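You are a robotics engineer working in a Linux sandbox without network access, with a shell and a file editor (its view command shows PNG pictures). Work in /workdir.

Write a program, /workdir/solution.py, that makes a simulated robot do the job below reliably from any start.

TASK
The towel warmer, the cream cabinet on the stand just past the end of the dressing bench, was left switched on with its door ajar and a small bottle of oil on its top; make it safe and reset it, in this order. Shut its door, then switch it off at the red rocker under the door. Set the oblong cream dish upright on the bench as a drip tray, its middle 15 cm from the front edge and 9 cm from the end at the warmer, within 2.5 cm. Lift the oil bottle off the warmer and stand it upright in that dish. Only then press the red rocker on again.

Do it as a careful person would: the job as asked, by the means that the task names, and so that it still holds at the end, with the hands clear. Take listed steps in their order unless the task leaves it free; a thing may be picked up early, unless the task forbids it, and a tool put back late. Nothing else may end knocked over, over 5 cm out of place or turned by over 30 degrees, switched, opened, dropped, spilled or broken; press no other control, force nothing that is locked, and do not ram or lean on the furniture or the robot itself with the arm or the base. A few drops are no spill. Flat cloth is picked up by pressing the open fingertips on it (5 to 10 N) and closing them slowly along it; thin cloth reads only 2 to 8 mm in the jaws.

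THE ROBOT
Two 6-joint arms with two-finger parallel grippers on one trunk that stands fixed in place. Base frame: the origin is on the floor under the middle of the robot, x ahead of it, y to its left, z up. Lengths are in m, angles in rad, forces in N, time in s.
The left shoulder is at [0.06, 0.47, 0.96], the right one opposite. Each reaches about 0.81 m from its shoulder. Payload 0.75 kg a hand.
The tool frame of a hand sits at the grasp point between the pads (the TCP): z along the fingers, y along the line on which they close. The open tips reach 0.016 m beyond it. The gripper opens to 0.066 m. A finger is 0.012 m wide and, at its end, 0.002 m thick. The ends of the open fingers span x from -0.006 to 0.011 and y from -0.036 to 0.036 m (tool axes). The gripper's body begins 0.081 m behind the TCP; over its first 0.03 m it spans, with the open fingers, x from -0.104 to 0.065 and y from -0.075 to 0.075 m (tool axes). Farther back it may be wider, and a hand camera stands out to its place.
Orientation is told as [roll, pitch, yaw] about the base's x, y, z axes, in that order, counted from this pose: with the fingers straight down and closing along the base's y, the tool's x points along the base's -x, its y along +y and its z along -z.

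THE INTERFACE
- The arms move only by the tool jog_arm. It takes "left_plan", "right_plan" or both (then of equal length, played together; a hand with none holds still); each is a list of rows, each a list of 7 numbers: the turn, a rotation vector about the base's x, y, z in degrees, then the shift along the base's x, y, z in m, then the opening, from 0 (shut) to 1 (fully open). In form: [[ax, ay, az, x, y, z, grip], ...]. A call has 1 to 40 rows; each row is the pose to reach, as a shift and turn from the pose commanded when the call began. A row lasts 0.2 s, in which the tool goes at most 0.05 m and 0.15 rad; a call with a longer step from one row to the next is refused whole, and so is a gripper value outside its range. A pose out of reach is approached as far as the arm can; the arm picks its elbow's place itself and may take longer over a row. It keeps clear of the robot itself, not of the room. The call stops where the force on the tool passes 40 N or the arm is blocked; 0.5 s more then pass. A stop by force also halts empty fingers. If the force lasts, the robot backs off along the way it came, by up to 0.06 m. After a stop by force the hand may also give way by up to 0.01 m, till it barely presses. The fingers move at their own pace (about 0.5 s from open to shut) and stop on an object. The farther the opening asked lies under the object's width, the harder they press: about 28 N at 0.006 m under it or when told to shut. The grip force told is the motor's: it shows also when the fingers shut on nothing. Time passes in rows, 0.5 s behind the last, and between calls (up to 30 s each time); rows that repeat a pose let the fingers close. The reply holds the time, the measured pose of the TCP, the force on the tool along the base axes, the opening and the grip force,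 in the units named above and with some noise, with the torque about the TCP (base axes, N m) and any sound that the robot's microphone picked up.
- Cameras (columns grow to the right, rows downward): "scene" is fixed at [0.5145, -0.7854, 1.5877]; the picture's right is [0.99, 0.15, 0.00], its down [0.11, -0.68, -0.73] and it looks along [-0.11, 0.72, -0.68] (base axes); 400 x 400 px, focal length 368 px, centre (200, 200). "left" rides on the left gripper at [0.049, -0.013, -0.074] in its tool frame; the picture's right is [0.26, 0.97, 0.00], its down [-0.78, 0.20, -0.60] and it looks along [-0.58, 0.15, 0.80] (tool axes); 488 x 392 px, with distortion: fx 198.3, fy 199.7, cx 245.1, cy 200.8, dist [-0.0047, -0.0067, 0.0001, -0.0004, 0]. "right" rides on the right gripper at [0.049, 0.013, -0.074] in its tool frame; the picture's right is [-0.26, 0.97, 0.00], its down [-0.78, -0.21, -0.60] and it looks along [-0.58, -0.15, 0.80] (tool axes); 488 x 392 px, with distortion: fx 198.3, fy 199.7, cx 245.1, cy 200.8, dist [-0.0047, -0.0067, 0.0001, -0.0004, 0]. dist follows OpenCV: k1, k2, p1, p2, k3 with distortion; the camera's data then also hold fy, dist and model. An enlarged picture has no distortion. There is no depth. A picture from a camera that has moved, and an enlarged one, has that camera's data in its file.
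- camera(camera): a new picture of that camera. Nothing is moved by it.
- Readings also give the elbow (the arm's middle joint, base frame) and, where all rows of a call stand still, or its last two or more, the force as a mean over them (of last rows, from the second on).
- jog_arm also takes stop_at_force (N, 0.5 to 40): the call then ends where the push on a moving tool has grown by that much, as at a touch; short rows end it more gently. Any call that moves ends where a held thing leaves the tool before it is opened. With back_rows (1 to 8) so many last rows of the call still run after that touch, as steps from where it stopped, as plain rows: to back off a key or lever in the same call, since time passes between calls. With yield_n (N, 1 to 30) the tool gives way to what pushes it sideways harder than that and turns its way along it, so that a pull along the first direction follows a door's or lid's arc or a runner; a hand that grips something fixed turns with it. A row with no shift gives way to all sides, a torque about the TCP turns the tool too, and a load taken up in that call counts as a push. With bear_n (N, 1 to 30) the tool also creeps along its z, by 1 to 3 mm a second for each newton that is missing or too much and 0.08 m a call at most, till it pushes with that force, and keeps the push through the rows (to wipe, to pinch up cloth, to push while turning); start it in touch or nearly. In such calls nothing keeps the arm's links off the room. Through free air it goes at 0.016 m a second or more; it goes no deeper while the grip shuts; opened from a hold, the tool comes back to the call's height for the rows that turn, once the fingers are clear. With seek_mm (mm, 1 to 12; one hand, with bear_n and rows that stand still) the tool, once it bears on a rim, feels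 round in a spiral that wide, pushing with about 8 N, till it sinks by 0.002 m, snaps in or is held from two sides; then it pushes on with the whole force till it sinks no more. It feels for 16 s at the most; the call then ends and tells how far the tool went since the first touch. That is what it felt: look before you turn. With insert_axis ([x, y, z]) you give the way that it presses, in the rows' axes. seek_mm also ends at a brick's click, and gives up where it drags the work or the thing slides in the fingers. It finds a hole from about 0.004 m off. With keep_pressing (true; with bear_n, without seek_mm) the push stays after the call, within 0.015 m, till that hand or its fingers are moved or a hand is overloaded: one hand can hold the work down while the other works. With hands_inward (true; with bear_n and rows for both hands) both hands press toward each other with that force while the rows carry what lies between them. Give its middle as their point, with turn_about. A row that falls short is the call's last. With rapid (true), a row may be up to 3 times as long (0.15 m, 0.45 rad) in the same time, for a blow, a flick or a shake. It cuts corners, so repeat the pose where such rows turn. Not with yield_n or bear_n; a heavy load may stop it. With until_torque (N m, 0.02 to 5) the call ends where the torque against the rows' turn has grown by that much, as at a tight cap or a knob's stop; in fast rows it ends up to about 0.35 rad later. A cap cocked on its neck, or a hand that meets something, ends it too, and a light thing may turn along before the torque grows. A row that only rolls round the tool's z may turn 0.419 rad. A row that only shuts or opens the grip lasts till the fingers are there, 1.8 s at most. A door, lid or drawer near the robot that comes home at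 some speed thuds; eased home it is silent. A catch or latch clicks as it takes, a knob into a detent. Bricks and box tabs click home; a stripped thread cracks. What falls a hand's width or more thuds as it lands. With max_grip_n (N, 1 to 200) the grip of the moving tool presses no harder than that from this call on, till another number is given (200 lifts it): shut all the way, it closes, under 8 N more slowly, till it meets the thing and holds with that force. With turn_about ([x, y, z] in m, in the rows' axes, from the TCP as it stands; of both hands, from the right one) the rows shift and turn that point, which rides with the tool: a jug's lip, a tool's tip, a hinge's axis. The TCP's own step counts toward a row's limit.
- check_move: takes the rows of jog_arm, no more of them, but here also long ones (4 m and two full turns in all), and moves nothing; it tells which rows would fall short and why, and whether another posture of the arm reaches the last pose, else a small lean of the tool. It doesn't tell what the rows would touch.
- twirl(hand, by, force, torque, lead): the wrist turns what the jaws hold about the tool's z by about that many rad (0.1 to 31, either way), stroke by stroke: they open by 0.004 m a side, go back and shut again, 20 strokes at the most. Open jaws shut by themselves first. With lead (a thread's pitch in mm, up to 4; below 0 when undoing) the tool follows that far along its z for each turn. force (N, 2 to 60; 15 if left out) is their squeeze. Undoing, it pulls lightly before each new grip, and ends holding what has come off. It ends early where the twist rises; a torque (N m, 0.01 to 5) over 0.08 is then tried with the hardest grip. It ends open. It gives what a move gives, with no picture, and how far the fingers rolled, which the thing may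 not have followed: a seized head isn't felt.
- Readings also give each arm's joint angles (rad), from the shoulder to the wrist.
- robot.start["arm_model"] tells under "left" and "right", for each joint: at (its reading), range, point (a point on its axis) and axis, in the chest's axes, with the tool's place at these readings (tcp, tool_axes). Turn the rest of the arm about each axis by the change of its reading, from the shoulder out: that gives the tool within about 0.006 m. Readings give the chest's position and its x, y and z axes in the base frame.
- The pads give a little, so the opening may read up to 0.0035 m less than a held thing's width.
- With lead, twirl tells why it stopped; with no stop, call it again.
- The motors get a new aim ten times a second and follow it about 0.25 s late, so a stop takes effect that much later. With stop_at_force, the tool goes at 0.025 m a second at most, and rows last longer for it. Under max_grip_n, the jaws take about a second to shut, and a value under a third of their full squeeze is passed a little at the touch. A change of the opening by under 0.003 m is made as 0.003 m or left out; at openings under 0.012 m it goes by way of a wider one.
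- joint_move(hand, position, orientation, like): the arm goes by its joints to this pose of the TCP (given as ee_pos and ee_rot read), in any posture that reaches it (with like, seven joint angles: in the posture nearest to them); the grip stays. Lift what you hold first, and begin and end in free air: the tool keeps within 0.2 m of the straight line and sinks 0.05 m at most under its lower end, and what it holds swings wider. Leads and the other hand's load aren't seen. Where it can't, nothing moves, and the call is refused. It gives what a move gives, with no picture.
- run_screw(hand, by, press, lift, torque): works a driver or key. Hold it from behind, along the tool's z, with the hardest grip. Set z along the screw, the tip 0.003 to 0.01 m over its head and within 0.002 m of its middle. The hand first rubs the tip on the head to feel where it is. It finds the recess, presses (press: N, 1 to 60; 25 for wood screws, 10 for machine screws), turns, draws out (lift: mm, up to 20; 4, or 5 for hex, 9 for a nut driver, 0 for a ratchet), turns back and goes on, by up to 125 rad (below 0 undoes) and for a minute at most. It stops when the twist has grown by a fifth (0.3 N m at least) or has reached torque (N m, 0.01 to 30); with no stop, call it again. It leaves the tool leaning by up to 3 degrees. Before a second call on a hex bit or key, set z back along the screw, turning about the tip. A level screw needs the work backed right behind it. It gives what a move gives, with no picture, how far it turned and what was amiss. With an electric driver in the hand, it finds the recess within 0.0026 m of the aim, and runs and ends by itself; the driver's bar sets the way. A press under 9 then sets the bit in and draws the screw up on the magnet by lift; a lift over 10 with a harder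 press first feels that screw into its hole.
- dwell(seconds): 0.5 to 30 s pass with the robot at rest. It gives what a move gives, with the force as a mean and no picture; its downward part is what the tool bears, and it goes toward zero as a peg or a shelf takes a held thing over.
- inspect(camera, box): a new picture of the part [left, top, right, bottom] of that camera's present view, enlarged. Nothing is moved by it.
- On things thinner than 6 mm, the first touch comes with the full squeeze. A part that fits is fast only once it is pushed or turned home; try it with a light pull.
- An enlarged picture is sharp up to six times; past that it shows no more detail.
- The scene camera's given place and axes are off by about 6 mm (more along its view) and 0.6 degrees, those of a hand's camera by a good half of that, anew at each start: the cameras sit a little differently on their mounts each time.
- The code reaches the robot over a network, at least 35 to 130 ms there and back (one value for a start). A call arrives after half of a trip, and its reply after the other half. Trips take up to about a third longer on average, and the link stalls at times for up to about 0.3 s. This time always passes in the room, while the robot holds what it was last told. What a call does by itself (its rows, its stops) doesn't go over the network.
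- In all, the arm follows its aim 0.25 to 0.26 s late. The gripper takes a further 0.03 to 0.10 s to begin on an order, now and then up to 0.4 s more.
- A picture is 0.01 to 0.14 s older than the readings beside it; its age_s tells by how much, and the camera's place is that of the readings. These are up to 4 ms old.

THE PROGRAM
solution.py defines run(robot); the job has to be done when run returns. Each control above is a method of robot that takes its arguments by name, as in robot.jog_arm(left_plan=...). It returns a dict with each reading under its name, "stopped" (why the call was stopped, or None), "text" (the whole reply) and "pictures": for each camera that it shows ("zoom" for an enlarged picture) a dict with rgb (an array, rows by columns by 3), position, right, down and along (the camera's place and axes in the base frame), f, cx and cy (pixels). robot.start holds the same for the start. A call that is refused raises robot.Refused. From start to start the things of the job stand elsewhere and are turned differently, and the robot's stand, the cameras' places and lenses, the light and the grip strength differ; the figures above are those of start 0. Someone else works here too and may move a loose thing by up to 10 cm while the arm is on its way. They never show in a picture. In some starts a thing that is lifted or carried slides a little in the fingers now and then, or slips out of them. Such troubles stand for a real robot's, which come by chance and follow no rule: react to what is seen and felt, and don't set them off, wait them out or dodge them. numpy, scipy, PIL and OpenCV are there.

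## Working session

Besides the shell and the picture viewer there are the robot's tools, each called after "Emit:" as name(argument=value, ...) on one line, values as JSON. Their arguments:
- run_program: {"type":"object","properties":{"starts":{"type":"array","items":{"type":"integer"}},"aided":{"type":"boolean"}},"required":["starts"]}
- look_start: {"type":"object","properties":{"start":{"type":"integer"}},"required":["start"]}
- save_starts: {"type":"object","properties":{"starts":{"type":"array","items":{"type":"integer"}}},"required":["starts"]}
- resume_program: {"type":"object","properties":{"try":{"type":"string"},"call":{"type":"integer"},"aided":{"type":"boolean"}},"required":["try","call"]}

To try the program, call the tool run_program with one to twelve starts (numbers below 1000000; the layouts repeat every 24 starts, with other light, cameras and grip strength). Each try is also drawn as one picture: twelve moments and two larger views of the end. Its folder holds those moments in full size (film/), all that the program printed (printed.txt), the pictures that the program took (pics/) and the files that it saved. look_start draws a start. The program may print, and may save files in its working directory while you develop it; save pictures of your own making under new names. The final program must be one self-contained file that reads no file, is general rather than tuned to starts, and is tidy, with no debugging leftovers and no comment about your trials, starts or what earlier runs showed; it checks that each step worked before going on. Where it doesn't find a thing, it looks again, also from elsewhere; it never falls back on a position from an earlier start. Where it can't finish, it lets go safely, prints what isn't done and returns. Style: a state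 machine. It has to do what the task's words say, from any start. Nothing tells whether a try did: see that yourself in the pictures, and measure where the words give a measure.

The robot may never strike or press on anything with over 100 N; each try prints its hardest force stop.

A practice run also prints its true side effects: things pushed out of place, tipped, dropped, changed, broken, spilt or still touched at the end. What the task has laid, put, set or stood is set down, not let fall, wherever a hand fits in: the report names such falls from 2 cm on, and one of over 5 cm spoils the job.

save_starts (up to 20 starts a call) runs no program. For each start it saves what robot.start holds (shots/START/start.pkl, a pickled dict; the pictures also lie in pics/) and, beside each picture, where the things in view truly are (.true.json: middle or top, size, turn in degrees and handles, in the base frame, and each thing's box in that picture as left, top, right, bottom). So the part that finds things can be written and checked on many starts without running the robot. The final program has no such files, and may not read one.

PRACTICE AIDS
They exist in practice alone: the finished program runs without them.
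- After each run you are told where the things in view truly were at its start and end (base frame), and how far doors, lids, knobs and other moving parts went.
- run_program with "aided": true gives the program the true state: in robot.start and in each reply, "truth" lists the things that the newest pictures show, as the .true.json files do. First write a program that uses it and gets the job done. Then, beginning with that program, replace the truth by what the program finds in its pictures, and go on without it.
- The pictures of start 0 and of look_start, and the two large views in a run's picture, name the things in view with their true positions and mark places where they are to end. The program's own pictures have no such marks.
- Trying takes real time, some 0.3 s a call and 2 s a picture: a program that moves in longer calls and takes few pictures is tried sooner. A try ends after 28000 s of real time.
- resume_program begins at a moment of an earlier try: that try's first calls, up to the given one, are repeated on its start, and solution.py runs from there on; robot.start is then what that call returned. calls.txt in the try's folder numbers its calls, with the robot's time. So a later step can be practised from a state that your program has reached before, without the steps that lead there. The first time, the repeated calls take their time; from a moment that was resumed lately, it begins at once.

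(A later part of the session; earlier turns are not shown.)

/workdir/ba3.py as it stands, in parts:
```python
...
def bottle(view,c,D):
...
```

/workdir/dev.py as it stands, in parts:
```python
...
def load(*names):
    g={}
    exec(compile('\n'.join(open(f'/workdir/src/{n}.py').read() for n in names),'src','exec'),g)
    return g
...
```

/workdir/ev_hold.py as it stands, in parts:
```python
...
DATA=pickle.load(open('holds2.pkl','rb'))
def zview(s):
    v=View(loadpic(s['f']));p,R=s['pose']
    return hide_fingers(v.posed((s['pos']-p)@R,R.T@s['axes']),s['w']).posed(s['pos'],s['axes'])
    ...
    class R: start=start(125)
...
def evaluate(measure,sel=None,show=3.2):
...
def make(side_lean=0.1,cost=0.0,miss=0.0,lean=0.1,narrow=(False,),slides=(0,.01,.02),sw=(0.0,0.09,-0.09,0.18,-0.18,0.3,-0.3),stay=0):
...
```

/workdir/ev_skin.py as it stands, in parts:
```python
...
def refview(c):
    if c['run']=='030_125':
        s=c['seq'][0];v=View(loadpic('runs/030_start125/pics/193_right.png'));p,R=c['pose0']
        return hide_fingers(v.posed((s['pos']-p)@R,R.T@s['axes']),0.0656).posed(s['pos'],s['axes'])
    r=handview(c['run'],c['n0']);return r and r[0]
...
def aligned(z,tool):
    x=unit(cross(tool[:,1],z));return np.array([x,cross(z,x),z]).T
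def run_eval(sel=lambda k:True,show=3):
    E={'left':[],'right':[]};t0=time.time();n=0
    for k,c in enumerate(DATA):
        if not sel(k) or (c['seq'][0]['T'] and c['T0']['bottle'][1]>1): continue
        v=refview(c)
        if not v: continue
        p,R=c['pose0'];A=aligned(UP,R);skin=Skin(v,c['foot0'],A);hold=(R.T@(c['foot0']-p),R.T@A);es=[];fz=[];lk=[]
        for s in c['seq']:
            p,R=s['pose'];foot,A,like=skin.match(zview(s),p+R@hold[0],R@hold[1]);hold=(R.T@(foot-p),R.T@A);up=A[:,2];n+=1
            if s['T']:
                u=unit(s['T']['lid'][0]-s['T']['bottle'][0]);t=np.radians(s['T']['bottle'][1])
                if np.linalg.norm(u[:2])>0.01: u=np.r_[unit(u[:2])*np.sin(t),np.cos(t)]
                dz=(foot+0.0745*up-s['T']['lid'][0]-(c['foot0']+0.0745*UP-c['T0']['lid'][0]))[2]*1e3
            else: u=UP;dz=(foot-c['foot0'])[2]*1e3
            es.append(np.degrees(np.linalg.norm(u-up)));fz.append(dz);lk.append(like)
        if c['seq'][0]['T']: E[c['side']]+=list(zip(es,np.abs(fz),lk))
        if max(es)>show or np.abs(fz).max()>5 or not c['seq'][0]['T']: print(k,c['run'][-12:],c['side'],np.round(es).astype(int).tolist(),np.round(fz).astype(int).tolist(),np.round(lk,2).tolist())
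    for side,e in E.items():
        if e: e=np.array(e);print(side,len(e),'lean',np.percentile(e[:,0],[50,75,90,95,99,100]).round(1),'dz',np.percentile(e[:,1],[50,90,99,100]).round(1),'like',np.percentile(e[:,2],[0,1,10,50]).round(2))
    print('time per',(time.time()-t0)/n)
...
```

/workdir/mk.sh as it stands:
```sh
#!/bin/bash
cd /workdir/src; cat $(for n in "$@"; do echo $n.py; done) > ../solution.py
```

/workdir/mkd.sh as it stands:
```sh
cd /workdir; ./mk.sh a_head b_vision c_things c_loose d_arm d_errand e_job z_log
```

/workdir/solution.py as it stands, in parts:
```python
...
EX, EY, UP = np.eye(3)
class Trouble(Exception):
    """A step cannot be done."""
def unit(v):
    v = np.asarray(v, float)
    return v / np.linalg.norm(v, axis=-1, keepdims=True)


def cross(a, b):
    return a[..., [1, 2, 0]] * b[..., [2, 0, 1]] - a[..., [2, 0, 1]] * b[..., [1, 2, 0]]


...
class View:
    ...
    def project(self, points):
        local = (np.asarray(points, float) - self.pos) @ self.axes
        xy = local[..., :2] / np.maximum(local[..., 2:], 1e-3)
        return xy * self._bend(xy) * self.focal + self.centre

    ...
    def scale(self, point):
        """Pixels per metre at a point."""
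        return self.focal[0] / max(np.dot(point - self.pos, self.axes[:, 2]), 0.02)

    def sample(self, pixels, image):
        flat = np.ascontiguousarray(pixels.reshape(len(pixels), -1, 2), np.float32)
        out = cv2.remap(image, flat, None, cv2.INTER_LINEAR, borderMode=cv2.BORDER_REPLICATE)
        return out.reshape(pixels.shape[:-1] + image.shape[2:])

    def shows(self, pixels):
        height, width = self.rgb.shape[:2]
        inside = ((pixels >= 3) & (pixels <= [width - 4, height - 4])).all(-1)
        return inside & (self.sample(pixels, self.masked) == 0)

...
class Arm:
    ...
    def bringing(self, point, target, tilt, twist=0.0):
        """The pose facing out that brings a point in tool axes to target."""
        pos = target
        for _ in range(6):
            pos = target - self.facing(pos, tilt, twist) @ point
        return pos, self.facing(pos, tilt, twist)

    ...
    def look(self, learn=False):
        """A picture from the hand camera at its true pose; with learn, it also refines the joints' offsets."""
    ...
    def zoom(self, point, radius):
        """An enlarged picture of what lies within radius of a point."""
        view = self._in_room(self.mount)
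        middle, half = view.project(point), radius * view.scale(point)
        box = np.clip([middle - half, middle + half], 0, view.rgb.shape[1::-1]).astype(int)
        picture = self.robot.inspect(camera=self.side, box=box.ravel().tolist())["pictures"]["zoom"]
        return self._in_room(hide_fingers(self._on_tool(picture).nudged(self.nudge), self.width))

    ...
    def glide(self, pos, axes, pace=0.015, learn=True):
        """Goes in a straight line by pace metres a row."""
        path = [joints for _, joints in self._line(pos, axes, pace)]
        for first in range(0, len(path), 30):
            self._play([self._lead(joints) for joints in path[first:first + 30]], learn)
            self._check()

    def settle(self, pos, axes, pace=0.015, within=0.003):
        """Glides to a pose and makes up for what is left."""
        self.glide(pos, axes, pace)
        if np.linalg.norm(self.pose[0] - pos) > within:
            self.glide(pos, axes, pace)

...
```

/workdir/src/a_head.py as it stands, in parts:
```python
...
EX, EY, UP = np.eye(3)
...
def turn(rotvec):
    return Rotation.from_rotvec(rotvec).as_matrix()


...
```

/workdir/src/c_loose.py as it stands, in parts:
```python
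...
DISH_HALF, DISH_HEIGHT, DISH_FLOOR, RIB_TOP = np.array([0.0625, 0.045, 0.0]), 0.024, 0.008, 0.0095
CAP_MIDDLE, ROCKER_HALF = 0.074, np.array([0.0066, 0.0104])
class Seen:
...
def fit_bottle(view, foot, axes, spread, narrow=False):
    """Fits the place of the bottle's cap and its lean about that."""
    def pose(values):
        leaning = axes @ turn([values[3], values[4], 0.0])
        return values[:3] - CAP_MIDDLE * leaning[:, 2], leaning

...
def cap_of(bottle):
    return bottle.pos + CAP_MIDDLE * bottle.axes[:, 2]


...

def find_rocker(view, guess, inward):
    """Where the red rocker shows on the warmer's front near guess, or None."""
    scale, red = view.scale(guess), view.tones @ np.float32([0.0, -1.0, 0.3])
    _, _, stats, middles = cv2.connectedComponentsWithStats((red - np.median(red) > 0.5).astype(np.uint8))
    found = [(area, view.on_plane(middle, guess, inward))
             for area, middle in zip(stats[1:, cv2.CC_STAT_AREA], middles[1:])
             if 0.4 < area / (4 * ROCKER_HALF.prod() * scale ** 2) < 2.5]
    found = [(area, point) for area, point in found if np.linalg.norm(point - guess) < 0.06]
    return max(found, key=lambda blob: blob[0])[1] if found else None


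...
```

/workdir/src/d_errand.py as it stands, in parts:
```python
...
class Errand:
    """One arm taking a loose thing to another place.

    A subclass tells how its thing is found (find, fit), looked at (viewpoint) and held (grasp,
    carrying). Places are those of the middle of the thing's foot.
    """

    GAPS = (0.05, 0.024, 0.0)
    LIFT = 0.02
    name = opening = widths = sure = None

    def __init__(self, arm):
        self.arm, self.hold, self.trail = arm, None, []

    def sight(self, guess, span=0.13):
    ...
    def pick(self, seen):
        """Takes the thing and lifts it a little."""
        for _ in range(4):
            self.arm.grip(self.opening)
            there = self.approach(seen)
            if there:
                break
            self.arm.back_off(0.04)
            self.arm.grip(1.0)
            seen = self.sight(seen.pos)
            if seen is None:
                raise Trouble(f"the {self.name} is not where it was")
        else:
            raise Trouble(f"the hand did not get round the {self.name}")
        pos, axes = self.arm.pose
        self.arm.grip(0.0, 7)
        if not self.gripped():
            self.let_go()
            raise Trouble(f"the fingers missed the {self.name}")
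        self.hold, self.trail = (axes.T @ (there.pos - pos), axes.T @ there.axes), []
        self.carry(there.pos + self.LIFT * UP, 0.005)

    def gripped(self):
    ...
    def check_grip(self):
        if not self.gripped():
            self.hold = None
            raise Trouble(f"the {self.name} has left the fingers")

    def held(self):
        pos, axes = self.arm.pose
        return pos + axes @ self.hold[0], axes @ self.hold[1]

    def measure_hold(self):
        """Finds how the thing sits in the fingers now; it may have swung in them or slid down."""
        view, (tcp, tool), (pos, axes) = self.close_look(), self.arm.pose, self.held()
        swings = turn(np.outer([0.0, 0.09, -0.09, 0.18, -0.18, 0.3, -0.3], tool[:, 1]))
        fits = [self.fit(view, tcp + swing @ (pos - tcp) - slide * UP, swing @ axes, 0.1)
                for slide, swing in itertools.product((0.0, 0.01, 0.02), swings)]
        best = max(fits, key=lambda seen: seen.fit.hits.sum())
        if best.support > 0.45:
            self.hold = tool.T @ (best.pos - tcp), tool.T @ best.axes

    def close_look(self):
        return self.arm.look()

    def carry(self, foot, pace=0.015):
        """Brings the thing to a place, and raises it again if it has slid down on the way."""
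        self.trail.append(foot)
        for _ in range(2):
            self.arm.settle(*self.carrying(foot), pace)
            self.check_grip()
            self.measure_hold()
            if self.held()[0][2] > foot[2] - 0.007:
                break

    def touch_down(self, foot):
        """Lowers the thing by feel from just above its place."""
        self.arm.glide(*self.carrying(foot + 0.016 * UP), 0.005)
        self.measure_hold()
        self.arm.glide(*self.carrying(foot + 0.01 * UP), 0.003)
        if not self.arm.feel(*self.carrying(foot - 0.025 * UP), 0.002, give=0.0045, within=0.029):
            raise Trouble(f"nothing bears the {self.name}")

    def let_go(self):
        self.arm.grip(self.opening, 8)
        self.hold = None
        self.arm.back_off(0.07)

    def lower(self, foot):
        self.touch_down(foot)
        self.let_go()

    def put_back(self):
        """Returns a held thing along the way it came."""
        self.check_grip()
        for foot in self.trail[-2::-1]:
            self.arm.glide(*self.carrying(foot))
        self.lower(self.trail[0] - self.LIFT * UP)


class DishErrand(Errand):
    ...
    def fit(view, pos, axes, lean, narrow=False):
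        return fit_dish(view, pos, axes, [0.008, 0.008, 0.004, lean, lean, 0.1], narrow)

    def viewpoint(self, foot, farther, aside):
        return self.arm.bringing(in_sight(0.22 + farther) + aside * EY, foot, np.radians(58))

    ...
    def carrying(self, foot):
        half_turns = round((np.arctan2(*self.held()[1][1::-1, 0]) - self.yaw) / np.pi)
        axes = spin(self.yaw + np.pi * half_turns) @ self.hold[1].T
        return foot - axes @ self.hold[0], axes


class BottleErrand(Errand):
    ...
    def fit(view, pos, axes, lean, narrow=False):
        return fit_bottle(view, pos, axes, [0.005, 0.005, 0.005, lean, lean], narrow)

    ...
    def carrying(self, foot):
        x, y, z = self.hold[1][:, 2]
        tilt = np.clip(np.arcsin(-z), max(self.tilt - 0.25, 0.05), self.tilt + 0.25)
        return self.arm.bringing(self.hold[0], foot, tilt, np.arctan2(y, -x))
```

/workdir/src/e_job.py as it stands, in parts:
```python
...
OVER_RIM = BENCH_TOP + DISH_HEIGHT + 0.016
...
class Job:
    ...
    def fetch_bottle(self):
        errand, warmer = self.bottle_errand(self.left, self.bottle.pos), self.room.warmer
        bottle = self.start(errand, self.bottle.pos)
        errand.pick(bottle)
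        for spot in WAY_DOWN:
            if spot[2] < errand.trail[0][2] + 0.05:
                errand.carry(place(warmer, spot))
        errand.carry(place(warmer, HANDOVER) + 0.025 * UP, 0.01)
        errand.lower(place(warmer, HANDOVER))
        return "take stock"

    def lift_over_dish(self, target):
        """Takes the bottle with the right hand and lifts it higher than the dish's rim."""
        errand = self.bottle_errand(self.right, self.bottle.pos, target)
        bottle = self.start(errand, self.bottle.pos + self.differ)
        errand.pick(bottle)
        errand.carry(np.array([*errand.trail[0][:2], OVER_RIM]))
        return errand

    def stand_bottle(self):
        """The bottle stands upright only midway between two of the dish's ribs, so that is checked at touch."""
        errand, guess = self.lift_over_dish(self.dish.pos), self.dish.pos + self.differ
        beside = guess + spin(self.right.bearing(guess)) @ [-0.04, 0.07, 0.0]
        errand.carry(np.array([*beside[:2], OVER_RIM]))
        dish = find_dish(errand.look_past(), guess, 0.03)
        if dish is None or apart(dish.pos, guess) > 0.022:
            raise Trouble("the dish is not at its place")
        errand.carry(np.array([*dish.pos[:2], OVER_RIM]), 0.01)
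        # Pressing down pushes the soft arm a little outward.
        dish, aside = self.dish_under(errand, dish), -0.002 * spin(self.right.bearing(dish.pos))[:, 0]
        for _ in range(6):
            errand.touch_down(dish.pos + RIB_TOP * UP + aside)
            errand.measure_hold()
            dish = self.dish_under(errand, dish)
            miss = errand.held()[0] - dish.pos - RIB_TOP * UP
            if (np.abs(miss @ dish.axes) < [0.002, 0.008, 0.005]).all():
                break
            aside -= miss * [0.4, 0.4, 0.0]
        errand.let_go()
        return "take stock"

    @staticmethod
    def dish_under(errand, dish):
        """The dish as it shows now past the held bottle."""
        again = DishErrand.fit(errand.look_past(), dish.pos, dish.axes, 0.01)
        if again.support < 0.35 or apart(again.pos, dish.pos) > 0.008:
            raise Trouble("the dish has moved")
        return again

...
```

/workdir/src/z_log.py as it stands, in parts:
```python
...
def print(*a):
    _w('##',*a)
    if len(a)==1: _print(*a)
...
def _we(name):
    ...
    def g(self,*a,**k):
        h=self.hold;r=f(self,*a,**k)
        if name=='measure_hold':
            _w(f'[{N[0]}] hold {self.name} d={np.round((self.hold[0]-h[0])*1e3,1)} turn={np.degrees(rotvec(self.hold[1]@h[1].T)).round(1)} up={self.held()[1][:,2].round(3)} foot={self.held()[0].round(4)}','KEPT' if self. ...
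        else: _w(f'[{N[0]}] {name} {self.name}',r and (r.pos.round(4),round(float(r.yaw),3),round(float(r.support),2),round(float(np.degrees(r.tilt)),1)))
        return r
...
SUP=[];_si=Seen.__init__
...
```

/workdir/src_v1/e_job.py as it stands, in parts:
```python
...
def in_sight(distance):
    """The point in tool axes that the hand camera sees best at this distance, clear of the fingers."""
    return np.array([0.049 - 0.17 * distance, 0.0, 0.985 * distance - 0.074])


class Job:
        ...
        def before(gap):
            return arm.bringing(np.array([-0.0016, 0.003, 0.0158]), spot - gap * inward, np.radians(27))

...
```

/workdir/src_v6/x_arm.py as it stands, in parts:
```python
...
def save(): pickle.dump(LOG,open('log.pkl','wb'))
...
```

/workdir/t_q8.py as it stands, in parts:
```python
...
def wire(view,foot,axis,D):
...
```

View /workdir/v/a.png

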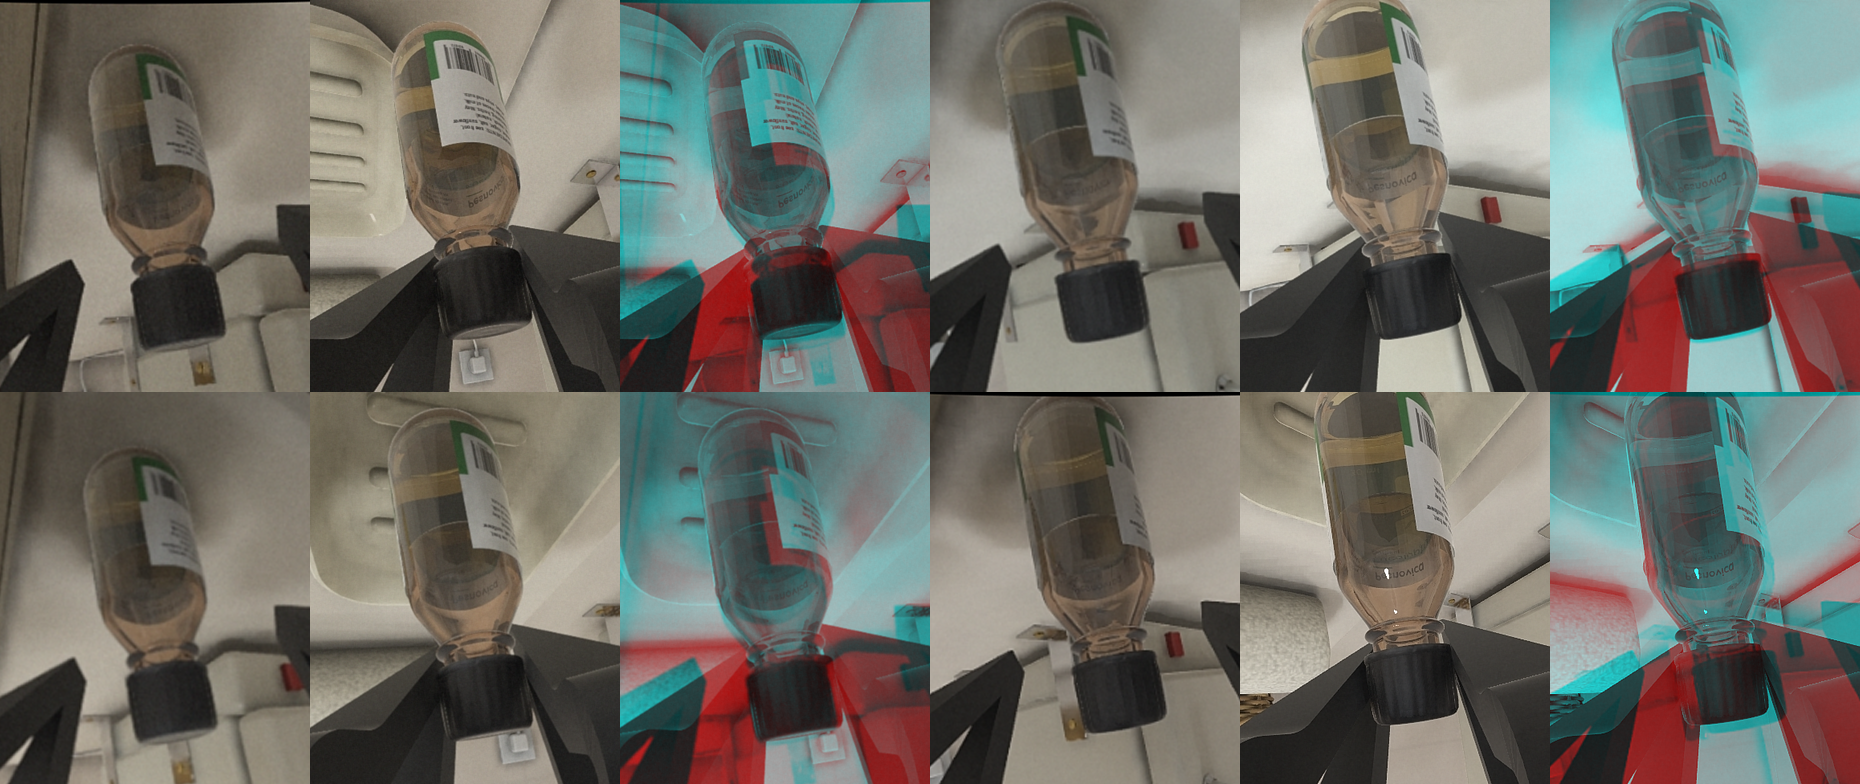

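```bash
cd /workdir; python - <<'E'
s=open('ev_skin.py').read()
s=s.replace("else: u=UP;dz","else: u=turn(np.radians(2.2)*R[:,1])@UP;u=u if abs(np.degrees(np.arcsin(-(R.T@u)[2]))-37.7)<1 else turn(-np.radians(2.2)*R[:,1])@UP;dz")
s=s.replace("np.round(lk,2).tolist())","round(float(min(lk)),2))")
open('ev_skin.py','w').write(s)
s=open('ev_hold.py').read()
s=s.replace("else: u=UP;dz","else: u=turn(np.radians(2.2)*R[:,1])@UP;u=u if abs(np.degrees(np.arcsin(-(R.T@u)[2]))-37.7)<1 else turn(-np.radians(2.2)*R[:,1])@UP;dz")
open('ev_hold.py','w').write(s)
E
export OMP_NUM_THREADS=1 OPENBLAS_NUM_THREADS=1
SEL="lambda k:DATA[k]['side']=='right' and (k%4==1 or k in(140,184,26,156,86))"
python -c "
from ev_hold import *
evaluate(make(side_lean=0.02,cost=0.7,stay=1),lambda k,c:k==184)"
(python ev_skin.py "dict(spread=[.003,.002,.008,.006,.1,.06])" "$SEL" > v/e1.txt 2>&1 &  python ev_skin.py "dict(face=0.05,spread=[.003,.002,.008,.006,.1,.06])" "$SEL" > v/e2.txt 2>&1; wait); cat v/e1.txt; echo; cat v/e2.txt
(python ev_skin.py "dict(face=0.05,sat=0.1,spread=[.003,.002,.008,.006,.1,.06])" "$SEL" > v/e1.txt 2>&1 &  python ev_skin.py "dict(face=0.05,prior=0.001,spread=[.002,.002,.008,.006,.1,.06],sizes=(.0015,.0015,.001,.001,.0006,.0006,.0006,.0004,.0004,.0004,.0004))" "$SEL" > v/e2.txt 2>&1; wait); echo; cat v/e1.txt; echo; cat v/e2.txt
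```

```text
184 030_125 right [3, 3, 7, 7, 7, 7, 7, 6, 7, 7, 6, 6, 6, 6, 6, 8] [0, -3, -2, -2, -2, -2, -2, -2, -2, -2, -2, -2, -2, -2, -2, -2]
time 10
26 /020_start32 right [0, 7, 5, 5, 4, 3, 2, 1, 0, 1, 1] [0, 1, 2, 2, 0, -1, -1, 0, -1, -1, -1] 0.41
184 030_125 right [2, 1, 2, 2, 3, 3, 3, 3, 3, 3, 3, 3, 3, 3, 3, 3] [0, -3, -2, -3, -2, -2, -2, -2, -3, -2, -2, -2, -2, -2, -2, -3] 0.41
right 208 lean [0.8 1.1 1.6 2.1 5.  6.7] dz [0.6 1.5 2.7 2.9] like [0.4  0.41 0.48 0.6 ]
time per 0.380252229315894

26 /020_start32 right [0, 7, 5, 4, 3, 2, 1, 1, 0, 0, 1] [0, 1, 1, 1, 0, -1, -1, 0, -1, -1, -2] 0.35
184 030_125 right [2, 2, 3, 3, 3, 3, 3, 3, 3, 3, 3, 4, 3, 3, 3, 4] [0, -2, -2, -3, -2, -3, -3, -3, -3, -3, -2, -3, -2, -2, -2, -3] 0.35
right 208 lean [0.8 1.1 1.6 2.2 4.2 7. ] dz [0.6 1.5 2.3 2.5] like [0.35 0.35 0.46 0.57]
time per 0.3838822288172586

26 /020_start32 right [0, 7, 4, 3, 3, 1, 1, 0, 0, 0, 1] [0, 1, 1, 0, -1, -1, -1, 0, -1, -1, -2] 0.37
184 030_125 right [2, 2, 3, 3, 3, 3, 4, 4, 4, 4, 4, 4, 4, 3, 4, 4] [0, -3, -2, -3, -3, -3, -3, -3, -3, -3, -3, -3, -2, -3, -2, -2] 0.38
right 208 lean [0.7 1.  1.4 1.6 3.3 7.2] dz [0.6 1.4 2.3 2.5] like [0.37 0.37 0.48 0.58]
time per 0.3875846926655088

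26 /020_start32 right [0, 6, 2, 1, 1, 0, 1, 0, 1, 1, 1] [0, 1, 0, 0, -1, -1, -2, 0, -2, -2, -2] 0.44
140 /027_start80 right [3, 2, 2, 3, 2] [-1, -1, -1, -2, -1] 0.32
184 030_125 right [2, 3, 3, 3, 3, 3, 3, 4, 4, 4, 4, 4, 3, 3, 3, 4] [0, -3, -3, -3, -3, -3, -3, -3, -3, -3, -3, -3, -3, -3, -3, -3] 0.41
right 208 lean [0.8 1.2 1.5 2.  2.9 6. ] dz [0.7 1.5 2.2 2.7] like [0.32 0.35 0.47 0.57]
time per 0.5009726562670299
```

```bash
cd /workdir; export OMP_NUM_THREADS=1 OPENBLAS_NUM_THREADS=1
PP="dict(face=0.1,sat=0.1,prior=0.003,spread=[.003,.002,.009,.008,.1,.06])"
(python ev_skin.py "$PP" "lambda k:k%4<2" > v/e1.txt 2>&1 &  python ev_skin.py "$PP" "lambda k:k%4>=2" > v/e2.txt 2>&1; wait); cat v/e1.txt; echo; cat v/e2.txt
```

```text
12 /019_start33 left [0, 5, 4, 4, 5] [-1, -1, -1, -1, -2] 0.34
184 030_125 right [3, 3, 3, 3, 3, 3, 4, 4, 4, 4, 3, 3, 3, 3, 3, 4] [0, -2, -3, -3, -3, -3, -2, -3, -3, -3, -3, -2, -2, -3, -2, -2] 0.36
left 223 lean [0.7 1.  1.3 1.5 4.  5.5] dz [0.5 1.4 2.4 2.8] like [0.34 0.36 0.55 0.64]
right 241 lean [0.7 1.  1.4 1.6 2.2 2.8] dz [0.5 1.3 1.9 2.5] like [0.39 0.41 0.51 0.6 ]
time per 0.3864891385038694

26 /020_start32 right [0, 6, 3, 1, 1, 0, 1, 0, 0, 1, 1] [0, 1, 0, 0, -1, -2, -2, 0, -1, -2, -1] 0.43
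131 /027_start76 right [1, 1, 2, 2, 3] [-1, -1, -2, -2, -2] 0.4
left 223 lean [0.6 1.  1.3 1.4 1.6 1.8] dz [0.7 1.8 2.8 2.9] like [0.49 0.54 0.59 0.65]
right 259 lean [0.7 1.  1.5 2.1 2.7 6.1] dz [0.6 1.7 2.8 4. ] like [0.37 0.4  0.47 0.6 ]
time per 0.38566982053622173
```

```bash
cd /workdir; cp -r src src_v7; python - <<'E'
def sub(f,a,b):
    s=open('src/'+f).read(); assert s.count(a)==1,(f,a,s.count(a)); open('src/'+f,'w').write(s.replace(a,b))
sub('c_loose.py','''def find_rocker(view, guess, inward):''','''def pattern(view, foot, size):
    """A picture's light and dark patches of about that size in metres, on a bottle standing at foot."""
    blur, grey = size * view.scale(foot + 0.045 * UP), view.tones[..., 0]
    return np.tanh(10 * (cv2.GaussianBlur(grey, (0, 0), blur) - cv2.GaussianBlur(grey, (0, 0), 2.5 * blur)))


def match_bottle(before, view, foot, axes, pivot):
    """The foot and axes at which a held bottle's label and cap look as in an earlier sighting, or None.

    Its outline hardly changes as it swings about the pivot between the pads; its label does.
    Ever closer guesses are drawn round the best ones so far.
    """
    earlier, rng = before.fit.wire.view, np.random.default_rng(0)
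    level, angle = np.mgrid[0.007:0.0835:0.001, 0:2 * np.pi:0.06].reshape(2, -1, 1)
    out = np.cos(angle) * EX + np.sin(angle) * EY
    skin = np.interp(level, [0.0435, 0.055, 0.06, 0.066, 0.068], [0.0162, 0.0104, 0.009, 0.009, 0.0114]) * out
    skin = skin + level * UP
    pixels = earlier.project(before.pos + skin @ before.axes.T)
    facing = (out * unit((earlier.pos - before.pos) @ before.axes - skin)).sum(1) > 0.1
    shown = np.flatnonzero(facing & earlier.shows(pixels))

    cap, across = foot + CAP_MIDDLE * axes[:, 2], unit(cross(pivot, axes[:, 2]))
    frame = np.array([across, cross(axes[:, 2], across), axes[:, 2]])
    spread = np.array([0.003, 0.002, 0.009, 0.008, 0.1, 0.06])
    change, cloud, count = np.zeros(6), np.diag(spread ** 2), 1500
    for size in np.repeat([0.0015, 0.001, 0.0006, 0.0004], 2):
        guesses = np.vstack([np.zeros(6), change, rng.multivariate_normal(change, cloud, count)])
        some = rng.permutation(shown)[:700]
        turned = (skin[some] - CAP_MIDDLE * UP) @ np.swapaxes(turn(guesses[:, 3:] @ frame) @ axes, 1, 2)
        spots = view.project(cap + guesses[:, None, :3] @ frame + turned)
        now = view.sample(spots, pattern(view, foot, size)) * view.shows(spots)
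        then = earlier.sample(pixels[some], pattern(earlier, before.pos, size))
        likeness = now @ then / np.sqrt((now ** 2).sum(1) * (then @ then) + 1e-9)
        best = np.argsort(0.003 * ((guesses / spread) ** 2).sum(1) - likeness)[:40]
        change, cloud, count = (guesses[best[0]] + guesses[best].mean(0)) / 2, 1.3 * np.cov(guesses[best].T), 500
    axes = turn(change[3:] @ frame) @ axes
    return (cap + change[:3] @ frame - CAP_MIDDLE * axes[:, 2], axes) if likeness[best[0]] > 0.27 else None


def find_rocker(view, guess, inward):''')
sub('d_errand.py','''    A subclass tells how its thing is found (find, fit), looked at (viewpoint) and held (grasp,
    carrying). Places are those of the middle of the thing's foot.''','''    A subclass tells how its thing is found (find, fit, in_hand), looked at (viewpoint) and held
    (grasp, carrying). Places are those of the middle of the thing's foot.''')
sub('d_errand.py','''        self.arm, self.hold, self.trail = arm, None, []
''','''        self.arm, self.taken, self.hold, self.trail = arm, None, None, []
''')
sub('d_errand.py','''        self.hold, self.trail = (axes.T @ (there.pos - pos), axes.T @ there.axes), []
        self.carry(there.pos + self.LIFT * UP, 0.005)
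''','''        self.taken, self.trail = there, []
        self.hold = axes.T @ (there.pos - pos), axes.T @ there.axes
        self.carry(there.pos + self.LIFT * UP, 0.005)
''')
sub('d_errand.py','''        view, (tcp, tool), (pos, axes) = self.close_look(), self.arm.pose, self.held()
        swings = turn(np.outer([0.0, 0.09, -0.09, 0.18, -0.18, 0.3, -0.3], tool[:, 1]))
        fits = [self.fit(view, tcp + swing @ (pos - tcp) - slide * UP, swing @ axes, 0.1)
                for slide, swing in itertools.product((0.0, 0.01, 0.02), swings)]
        best = max(fits, key=lambda seen: seen.fit.hits.sum())
        if best.support > 0.45:
            self.hold = tool.T @ (best.pos - tcp), tool.T @ best.axes

    def close_look(self):
        return self.arm.look()
''','''        (tcp, tool), found = self.arm.pose, self.in_hand(*self.held())
        if found:
            self.hold = tool.T @ (found[0] - tcp), tool.T @ found[1]
''')
sub('d_errand.py','''        self.trail.append(foot)
        for _ in range(2):
            self.arm.settle(*self.carrying(foot), pace)
            self.check_grip()
            self.measure_hold()
            if self.held()[0][2] > foot[2] - 0.007:
                break
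''','''        for _ in range(2):
            self.arm.settle(*self.carrying(foot), pace)
            self.check_grip()
            self.measure_hold()
            if self.held()[0][2] > foot[2] - 0.007:
                break
        self.trail.append(foot)
''')
sub('d_errand.py','''        for foot in self.trail[-2::-1]:
            self.arm.glide(*self.carrying(foot))
        self.lower(self.trail[0] - self.LIFT * UP)
''','''        for foot in reversed(self.trail):
            self.arm.glide(*self.carrying(foot))
        self.lower(self.taken.pos)
''')
sub('d_errand.py','''    def viewpoint(self, foot, farther, aside):
        return self.arm.bringing(in_sight(0.22''','''    def in_hand(self, pos, axes):
        view, (tcp, tool) = self.arm.look(), self.arm.pose
        swings = turn(np.outer([0.0, 0.09, -0.09, 0.18, -0.18, 0.3, -0.3], tool[:, 1]))
        fits = [self.fit(view, tcp + swing @ (pos - tcp) - slide * UP, swing @ axes, 0.1)
                for slide, swing in itertools.product((0.0, 0.01, 0.02), swings)]
        best = max(fits, key=lambda seen: seen.fit.hits.sum())
        return (best.pos, best.axes) if best.support > 0.45 else None

    def viewpoint(self, foot, farther, aside):
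        return self.arm.bringing(in_sight(0.22''')
sub('d_errand.py','''    def close_look(self):
        foot, axes = self.held()
        return self.arm.zoom(foot + 0.045 * axes[:, 2], 0.055)
''','''    def in_hand(self, foot, axes):
        view = self.arm.zoom(foot + 0.045 * axes[:, 2], 0.055)
        return match_bottle(self.taken, view, foot, axes, self.arm.pose[1][:, 1])
''')
sub('e_job.py','''            if spot[2] < errand.trail[0][2] + 0.05:''','''            if spot[2] < bottle.pos[2] + 0.07:''')
sub('e_job.py','''np.array([*errand.trail[0][:2], OVER_RIM])''','''np.array([*errand.taken.pos[:2], OVER_RIM])''')
sub('e_job.py','''        for _ in range(6):
            errand.touch_down(dish.pos + RIB_TOP * UP + aside)
            errand.measure_hold()
            dish = self.dish_under(errand, dish)
            miss = errand.held()[0] - dish.pos - RIB_TOP * UP
            if (np.abs(miss @ dish.axes) < [0.002, 0.008, 0.005]).all():
                break
            aside -= miss * [0.4, 0.4, 0.0]
        errand.let_go()
        return "take stock"
''','''        for leeway in np.linspace(0.002, 0.0045, 6):
            errand.touch_down(dish.pos + RIB_TOP * UP + aside)
            errand.measure_hold()
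            dish, (foot, axes) = self.dish_under(errand, dish), errand.held()
            miss = foot - dish.pos - RIB_TOP * UP
            if (np.abs(miss @ dish.axes) < [leeway, 0.008, 0.005]).all() and axes[2, 2] > np.cos(0.1):
                errand.let_go()
                return "take stock"
            aside -= miss * [0.4, 0.4, 0.0]
        raise Trouble("the bottle does not come to stand between the ribs")
''')
s=open('src/z_log.py').read()
s=s.replace("max(SUP[-21:]))","max(SUP[-21:]) if self.name=='dish' else '')")
open('src/z_log.py','w').write(s)
E
./mk.sh a_head b_vision c_things c_loose d_arm d_errand e_job; awk 'length>120{print NR": "length}' solution.py; ./mkd.sh
cat > ev_m.py <<'E'
from ev_skin import *
import types
E={'left':[],'right':[]};t0=time.time();n=0;none=0;neg=[]
for k,c in enumerate(DATA):
    if not eval(sys.argv[1]) or (c['seq'][0]['T'] and c['T0']['bottle'][1]>1): continue
    v=refview(c)
    if not v: continue
    b=fit_bottle(v,c['foot0'],np.eye(3),[.005]*3+[.01]*2,True)
    p,R=c['pose0'];hold=(R.T@(b.pos-p),R.T@b.axes);es=[];fz=[]
    for s in c['seq']:
        p,R=s['pose'];r=match_bottle(b,zview(s),p+R@hold[0],R@hold[1],R[:,1]);n+=1
        if r: hold=(R.T@(r[0]-p),R.T@r[1])
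        else: none+=1
        if not s['T']: continue
        foot,up=p+R@hold[0],R@hold[1][:,2]
        u=unit(s['T']['lid'][0]-s['T']['bottle'][0]);t=np.radians(s['T']['bottle'][1])
        if np.linalg.norm(u[:2])>0.01: u=np.r_[unit(u[:2])*np.sin(t),np.cos(t)]
        fz.append((foot+0.0745*up-s['T']['lid'][0]-(b.pos+0.0745*UP-c['T0']['lid'][0]))[2]*1e3);es.append(np.degrees(np.linalg.norm(u-up)))
    E[c['side']]+=list(zip(es,np.abs(fz)))
    if es and (max(es)>3 or np.abs(fz).max()>5): print(k,c['run'][-12:],c['side'],np.round(es).astype(int).tolist(),np.round(fz).astype(int).tolist())
for side,e in E.items():
    if e: e=np.array(e);print(side,len(e),'lean',np.percentile(e[:,0],[50,90,99,100]).round(1),'dz',np.percentile(e[:,1],[50,90,99,100]).round(1))
print('none',none,'time per',(time.time()-t0)/n)
E
export OMP_NUM_THREADS=1 OPENBLAS_NUM_THREADS=1
(python ev_m.py "k%4<2" > v/e1.txt 2>&1 &  python ev_m.py "k%4>=2" > v/e2.txt 2>&1; wait); cat v/e1.txt; echo; cat v/e2.txt
```

```text
12 /019_start33 left [0, 5, 4, 4, 5] [-1, -1, -1, -1, -2]
left 223 lean [0.7 1.4 3.8 5.1] dz [0.5 1.6 2.3 2.8]
right 241 lean [0.7 1.4 2.4 2.6] dz [0.6 1.5 2.1 2.6]
none 0 time per 0.3851147582133611

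26 /020_start32 right [0, 7, 7, 3, 1, 0, 1, 0, 0, 0, 1] [0, 1, 2, 1, -1, -1, -2, 0, -2, -2, -2]
71 /022_start52 right [1, 1, 1, 2, 4] [0, 0, -2, -2, -2]
131 /027_start76 right [0, 1, 3, 3, 4] [-1, -2, -3, -3, -3]
left 223 lean [0.6 1.2 1.6 1.8] dz [0.7 1.8 2.7 2.9]
right 259 lean [0.7 1.5 3.8 7.4] dz [0.7 1.7 3.  4.7]
none 0 time per 0.38140409764412525
```

```bash
cd /workdir; cat > ev_m2.py <<'E'
from ev_skin import *
V={'plain':None,'p.01':[.0015]*3+[.01]*2,'p.02':[.0015]*3+[.02]*2,'p.04':[.003]*3+[.04]*2}
out=[]
for k,c in enumerate(DATA):
    if not eval(sys.argv[1]) or c['side']!='right' or (c['seq'][0]['T'] and c['T0']['bottle'][1]>1): continue
    v=refview(c)
    if not v: continue
    b=fit_bottle(v,c['foot0'],np.eye(3),[.005]*3+[.01]*2,True)
    p0,R0=c['pose0'];hold=(R0.T@(b.pos-p0),R0.T@b.axes)
    for s in c['seq']:
        p,R=s['pose'];z=zview(s);r=match_bottle(b,z,p+R@hold[0],R@hold[1],R[:,1])
        if s['T']:
            u=unit(s['T']['lid'][0]-s['T']['bottle'][0]);t=np.radians(s['T']['bottle'][1])
            if np.linalg.norm(u[:2])>0.01: u=np.r_[unit(u[:2])*np.sin(t),np.cos(t)]
            ft=s['T']['bottle'][0]-0.04*u+(b.pos+0.04*UP-c['T0']['bottle'][0])
        else: u=turn(np.radians(2.2)*R[:,1])@UP;u=u if abs(np.degrees(np.arcsin(-(R.T@u)[2]))-37.7)<1 else turn(-np.radians(2.2)*R[:,1])@UP;ft=b.pos
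        row=[k]
        for name,sp in V.items():
            f,A=r
            if sp: q=fit_bottle(z,f,A,sp,True);f,A=q.pos,q.axes
            row+=[np.degrees(np.linalg.norm(u-A[:,2])),np.linalg.norm((f-ft)[:2])*1e3]
        row+=[np.degrees(np.linalg.norm(u-s.get('up',u))),np.linalg.norm((s.get('foot',ft)-ft)[:2])*1e3]
        out.append(row)
np.save(sys.argv[2],np.array(out))
E
export OMP_NUM_THREADS=1 OPENBLAS_NUM_THREADS=1
(python ev_m2.py "k%4<2" v/o1.npy &  python ev_m2.py "k%4>=2" v/o2.npy; wait); python - <<'E'
import numpy as np
np.set_printoptions(suppress=True,linewidth=150)
o=np.vstack([np.load('/workdir/v/o1.npy'),np.load('/workdir/v/o2.npy')]);a=o[(o[:,0]<184)&(o[:,0]!=26)]
for i,n in enumerate(['plain','p.01','p.02','p.04','old']):
    print(n,'lean',np.percentile(a[:,1+2*i],[50,90,99,100]).round(1),'foot',np.percentile(a[:,2+2*i],[50,90,99,100]).round(1),'| 26',o[o[:,0]==26][:,1+2*i].round().astype(int),'| 125',o[o[:,0]==184][:,1+2*i].round().astype(int))
E
```

```text
plain lean [0.7 1.6 2.8 3.6] foot [1.3 2.7 3.9 5.4] | 26 [ 0  7  8 10  9  7  9  7 10  5 10] | 125 [2 2 2 2 1 2 2 2 2 2 3 2 2 2 2 3]
p.01 lean [0.7 1.4 2.8 3.6] foot [1.3 2.5 3.8 5.1] | 26 [ 0  7  8 10  9  6  9  7 10  5 10] | 125 [3 2 2 3 2 2 2 2 2 3 3 2 2 2 2 3]
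p.02 lean [0.6 1.3 3.  3.8] foot [1.3 2.5 3.8 5.1] | 26 [ 0  7  7 10  9  6  9  7  9  5 10] | 125 [3 3 3 3 3 3 3 3 3 3 3 3 3 3 2 3]
p.04 lean [0.7 1.2 2.  3.7] foot [1.3 2.4 4.  5.2] | 26 [ 0  7  8 11  9  4 10  7 11  3 10] | 125 [3 3 3 3 3 3 3 3 3 3 3 3 3 3 3 3]
old lean [0.7 1.2 2.  9.2] foot [1.3 2.5 4.4 6.4] | 26 [0 1 1 0 0 0 1 0 1 0 1] | 125 [0 0 0 0 0 0 0 0 0 0 0 0 0 0 0 0]
```

```bash
cd /workdir; cat > ev_m3.py <<'E'
from ev_skin import *
import dev
src='\n'.join(open(f'/workdir/src/{n}.py').read() for n in('a_head','b_vision','c_things','c_loose')).replace('0.009, 0.008, 0.1, 0.06]','0.009, SIDE[0], 0.1, 0.06]')
G={'SIDE':[0.008]};exec(src,G)
out=[]
for k,c in enumerate(DATA):
    if not eval(sys.argv[1]) or (c['side']!='right' and k%3 and k not in(80,84,120,160)) or (c['seq'][0]['T'] and c['T0']['bottle'][1]>1): continue
    v=refview(c)
    if not v: continue
    b=fit_bottle(v,c['foot0'],np.eye(3),[.005]*3+[.01]*2,True)
    p0,R0=c['pose0'];hold=(R0.T@(b.pos-p0),R0.T@b.axes)
    for s in c['seq']:
        p,R=s['pose'];z=zview(s)
        if s['T']:
            u=unit(s['T']['lid'][0]-s['T']['bottle'][0]);t=np.radians(s['T']['bottle'][1])
            if np.linalg.norm(u[:2])>0.01: u=np.r_[unit(u[:2])*np.sin(t),np.cos(t)]
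            ft=s['T']['bottle'][0]-0.04*u+(b.pos+0.04*UP-c['T0']['bottle'][0])
        else: u=turn(np.radians(2.2)*R[:,1])@UP;u=u if abs(np.degrees(np.arcsin(-(R.T@u)[2]))-37.7)<1 else turn(-np.radians(2.2)*R[:,1])@UP;ft=b.pos
        row=[k,c['side']=='right']
        for side in (0.02,0.04):
            G['SIDE'][0]=side;r=G['match_bottle'](b,z,p+R@hold[0],R@hold[1],R[:,1]) or (p+R@hold[0],R@hold[1])
            for sp in (None,[.002]*3+[.04,.015],[.003]*3+[.04,.04]):
                f,A=r
                if sp: q=fit_bottle(z,f,aligned(A[:,2],R),sp,True);f,A=q.pos,q.axes
                row+=[np.degrees(np.linalg.norm(u-A[:,2])),np.linalg.norm((f-ft))*1e3]
        out.append(row)
np.save(sys.argv[2],np.array(out))
E
cat > sh_m3.py <<'E'
import numpy as np
np.set_printoptions(suppress=True,linewidth=190)
o=np.vstack([np.load('/workdir/v/o1.npy'),np.load('/workdir/v/o2.npy')])
for i in range((o.shape[1]-2)//2):
    for r in(1,0):
        a=o[(o[:,0]<184)&(o[:,1]==r)]
        print(i,'LR'[r],'lean',np.percentile(a[:,2+2*i],[50,90,99,100]).round(1),'foot',np.percentile(a[:,3+2*i],[50,90,99,100]).round(1),*[f'| {k} {o[o[:,0]==k][:,2+2*i].round().astype(int)}' for k in((26,184,156) if r else (12,120))])
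E
export OMP_NUM_THREADS=1 OPENBLAS_NUM_THREADS=1
(python ev_m3.py "k%4<2" v/o1.npy &  python ev_m3.py "k%4>=2" v/o2.npy; wait); python sh_m3.py
```

```text
0 R lean [0.7 1.5 3.2 3.9] foot [1.6 2.9 4.3 5.8] | 26 [0 1 1 1 2 1 1 2 0 1 1] | 184 [3 3 3 3 3 3 4 3 3 3 3 3 3 3 3 3] | 156 [1 3]
0 L lean [0.7 1.3 3.9 4.5] foot [2.1 3.8 8.6 9.1] | 12 [0 4 4 4 4] | 120 [1 0 0 0 1]
1 R lean [0.6 1.4 3.  3.7] foot [1.6 2.9 4.8 5.1] | 26 [0 1 1 0 1 0 0 0 1 0 0] | 184 [3 3 3 3 3 4 3 4 3 3 3 3 3 3 3 3] | 156 [1 2]
1 L lean [0.7 1.4 3.2 3.8] foot [1.9 4.  8.8 8.9] | 12 [0 4 3 0 3] | 120 [1 0 0 1 1]
2 R lean [0.6 1.2 2.1 3.9] foot [1.6 2.8 4.9 5.1] | 26 [0 1 1 0 0 1 1 0 1 0 0] | 184 [3 3 3 3 3 4 3 4 3 3 3 4 3 3 3 3] | 156 [1 2]
2 L lean [0.7 1.7 4.2 4.4] foot [2.  4.5 8.8 9.1] | 12 [0 2 1 0 1] | 120 [1 1 0 0 1]
3 R lean [0.7 1.5 3.  4.1] foot [1.7 2.9 4.2 6. ] | 26 [0 1 0 1 1 1 1 1 0 1 1] | 184 [3 3 3 3 4 4 4 4 3 3 3 4 3 4 3 4] | 156 [1 2]
3 L lean [0.7 1.3 3.4 3.8] foot [2.  3.8 8.5 8.9] | 12 [0 2 3 4 3] | 120 [1 0 0 1 1]
4 R lean [0.6 1.3 2.8 3.3] foot [1.6 2.8 4.6 5.1] | 26 [0 1 1 0 1 0 0 0 1 0 0] | 184 [3 3 3 3 4 4 4 4 3 3 3 4 3 3 3 3] | 156 [1 2]
4 L lean [0.6 1.5 2.9 3.1] foot [1.9 3.9 8.7 8.9] | 12 [0 2 3 1 3] | 120 [1 1 0 0 1]
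5 R lean [0.6 1.2 2.  2.8] foot [1.6 2.8 4.8 5.2] | 26 [0 1 1 0 0 0 1 0 1 0 0] | 184 [3 3 3 3 4 4 3 4 3 3 3 4 3 4 3 3] | 156 [1 2]
5 L lean [0.8 1.7 4.5 4.8] foot [2.  4.5 8.7 9. ] | 12 [0 1 1 1 1] | 120 [1 1 0 0 1]
```

```bash
cd /workdir; python - <<'E'
def sub(f,a,b):
    s=open('src/'+f).read(); assert s.count(a)==1,(f,a,s.count(a)); open('src/'+f,'w').write(s.replace(a,b))
sub('c_loose.py','0.009, 0.008, 0.1, 0.06]','0.009, 0.04, 0.1, 0.06]')
sub('c_loose.py','''    axes = turn(change[3:] @ frame) @ axes
    return (cap + change[:3] @ frame - CAP_MIDDLE * axes[:, 2], axes) if likeness[best[0]] > 0.27 else None
''','''    if likeness[best[0]] < 0.27:
        return None
    cap, axes = cap + change[:3] @ frame, turn(change[3:] @ frame) @ axes
    return fit_bottle(view, cap - CAP_MIDDLE * axes[:, 2], axes, [0.0025] * 3 + [0.03] * 2, narrow=True)
''')
sub('c_loose.py','''    """The foot and axes at which a held bottle's label and cap look as in an earlier sighting, or None.
''','''    """The held bottle near foot and axes, found by its likeness to an earlier sighting; or None.
''')
sub('d_errand.py','''        self.arm, self.taken, self.hold, self.trail = arm, None, None, []
''','''        self.arm, self.trail = arm, []
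        self.taken = self.first_hold = self.hold = None
''')
sub('d_errand.py','''        self.hold = axes.T @ (there.pos - pos), axes.T @ there.axes
''','''        self.first_hold = self.hold = axes.T @ (there.pos - pos), axes.T @ there.axes
''')
sub('d_errand.py','''        (tcp, tool), found = self.arm.pose, self.in_hand(*self.held())
        if found:
            self.hold = tool.T @ (found[0] - tcp), tool.T @ found[1]
''','''        (tcp, tool), seen = self.arm.pose, self.in_hand(*self.held())
        if seen:
            self.hold = tool.T @ (seen.pos - tcp), tool.T @ seen.axes
''')
sub('d_errand.py','''        return (best.pos, best.axes) if best.support > 0.45 else None
''','''        return best if best.support > 0.45 else None
''')
sub('d_errand.py','''        view = self.arm.zoom(foot + 0.045 * axes[:, 2], 0.055)
        return match_bottle(self.taken, view, foot, axes, self.arm.pose[1][:, 1])
''','''        view, (tcp, tool) = self.arm.zoom(foot + 0.045 * axes[:, 2], 0.055), self.arm.pose
        return match_bottle(self.taken, view, tcp + tool @ self.first_hold[0], tool @ self.first_hold[1], tool[:, 1])
''')
E
cat > ev_m4.py <<'E'
from ev_skin import *
src='\n'.join(open(f'/workdir/src/{n}.py').read() for n in('a_head','b_vision','c_things','c_loose')).replace('    if likeness[best[0]] < 0.27:','    LK.append(likeness[best[0]])\n    if likeness[best[0]] < 0.27:')
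for a,b in eval(sys.argv[1]): assert a in src; src=src.replace(a,b)
G={'LK':[]};exec(src,G);rng=np.random.default_rng(1);out=[];t0=time.time()
for k,c in enumerate(DATA[:-1]):
    if c['T0']['bottle'][1]>1: continue
    v=refview(c)
    if not v: continue
    b=fit_bottle(v,c['foot0'],np.eye(3),[.005]*3+[.01]*2,True)
    s=c['seq'][rng.integers(len(c['seq']))];p,R=s['pose'];z=zview(s)
    u=unit(s['T']['lid'][0]-s['T']['bottle'][0]);p0,R0=c['pose0'];A=R@R0.T@b.axes;A=turn(cross(A[:,2],u))@A
    cap=s['T']['lid'][0]+(b.pos+CAP_MIDDLE*UP-c['T0']['lid'][0])
    for j in range(2):
        sl=rng.uniform(0.008,0.022);sw=rng.normal()*0.1
        A1=turn(sw*R[:,1]+rng.normal(size=3)*0.03)@A;c1=cap+sl*u+rng.normal(size=3)*0.0015
        r=G['match_bottle'](b,z,c1-CAP_MIDDLE*A1[:,2],A1,R[:,1])
        out.append((c['side']=='right',sl,sw,G['LK'][-1],np.nan if r is None else abs((cap_of(r)-cap)[2])*1e3,np.nan if r is None else np.degrees(np.linalg.norm(r.axes[:,2]-u))))
o=np.array(out)
for r in(1,0):
    a=o[o[:,0]==r];bad=(a[:,4]>5)|(a[:,5]>5.5);no=np.isnan(a[:,4])
    print('LR'[r],len(a),'none',no.sum(),'bad',bad.sum(),'like of bad',np.sort(a[bad,3]).round(2)[-8:],'good like',np.percentile(a[~bad&~no,3],[0,2,10]).round(2))
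print((time.time()-t0)/len(o))
E
export OMP_NUM_THREADS=1 OPENBLAS_NUM_THREADS=1
(python ev_m4.py "[]" > v/e1.txt 2>&1 &  python ev_m4.py "[('np.zeros(6), np.diag(spread ** 2), 1500','np.array([0,0,-0.007,0,0,0]), np.diag(spread ** 2), 3000'),('np.repeat([0.0015, 0.001, 0.0006, 0.0004], 2)','np.repeat([0.002, 0.0015, 0.001, 0.0006, 0.0004], 2)')]" > v/e2.txt 2>&1; wait); cat v/e1.txt; echo; cat v/e2.txt
```

```text
R 184 none 1 bad 0 like of bad [] good like [0.4  0.42 0.47]
L 178 none 1 bad 0 like of bad [] good like [0.32 0.4  0.58]
0.40740774217890113

R 184 none 0 bad 0 like of bad [] good like [0.28 0.37 0.45]
L 178 none 1 bad 1 like of bad [0.28] good like [0.33 0.47 0.56]
0.6049485522739136
```

```bash
cd /workdir; ./mk.sh a_head b_vision c_things c_loose d_arm d_errand e_job; awk 'length>120{print NR": "length}' solution.py; ./mkd.sh
```

```text
(no output)
```

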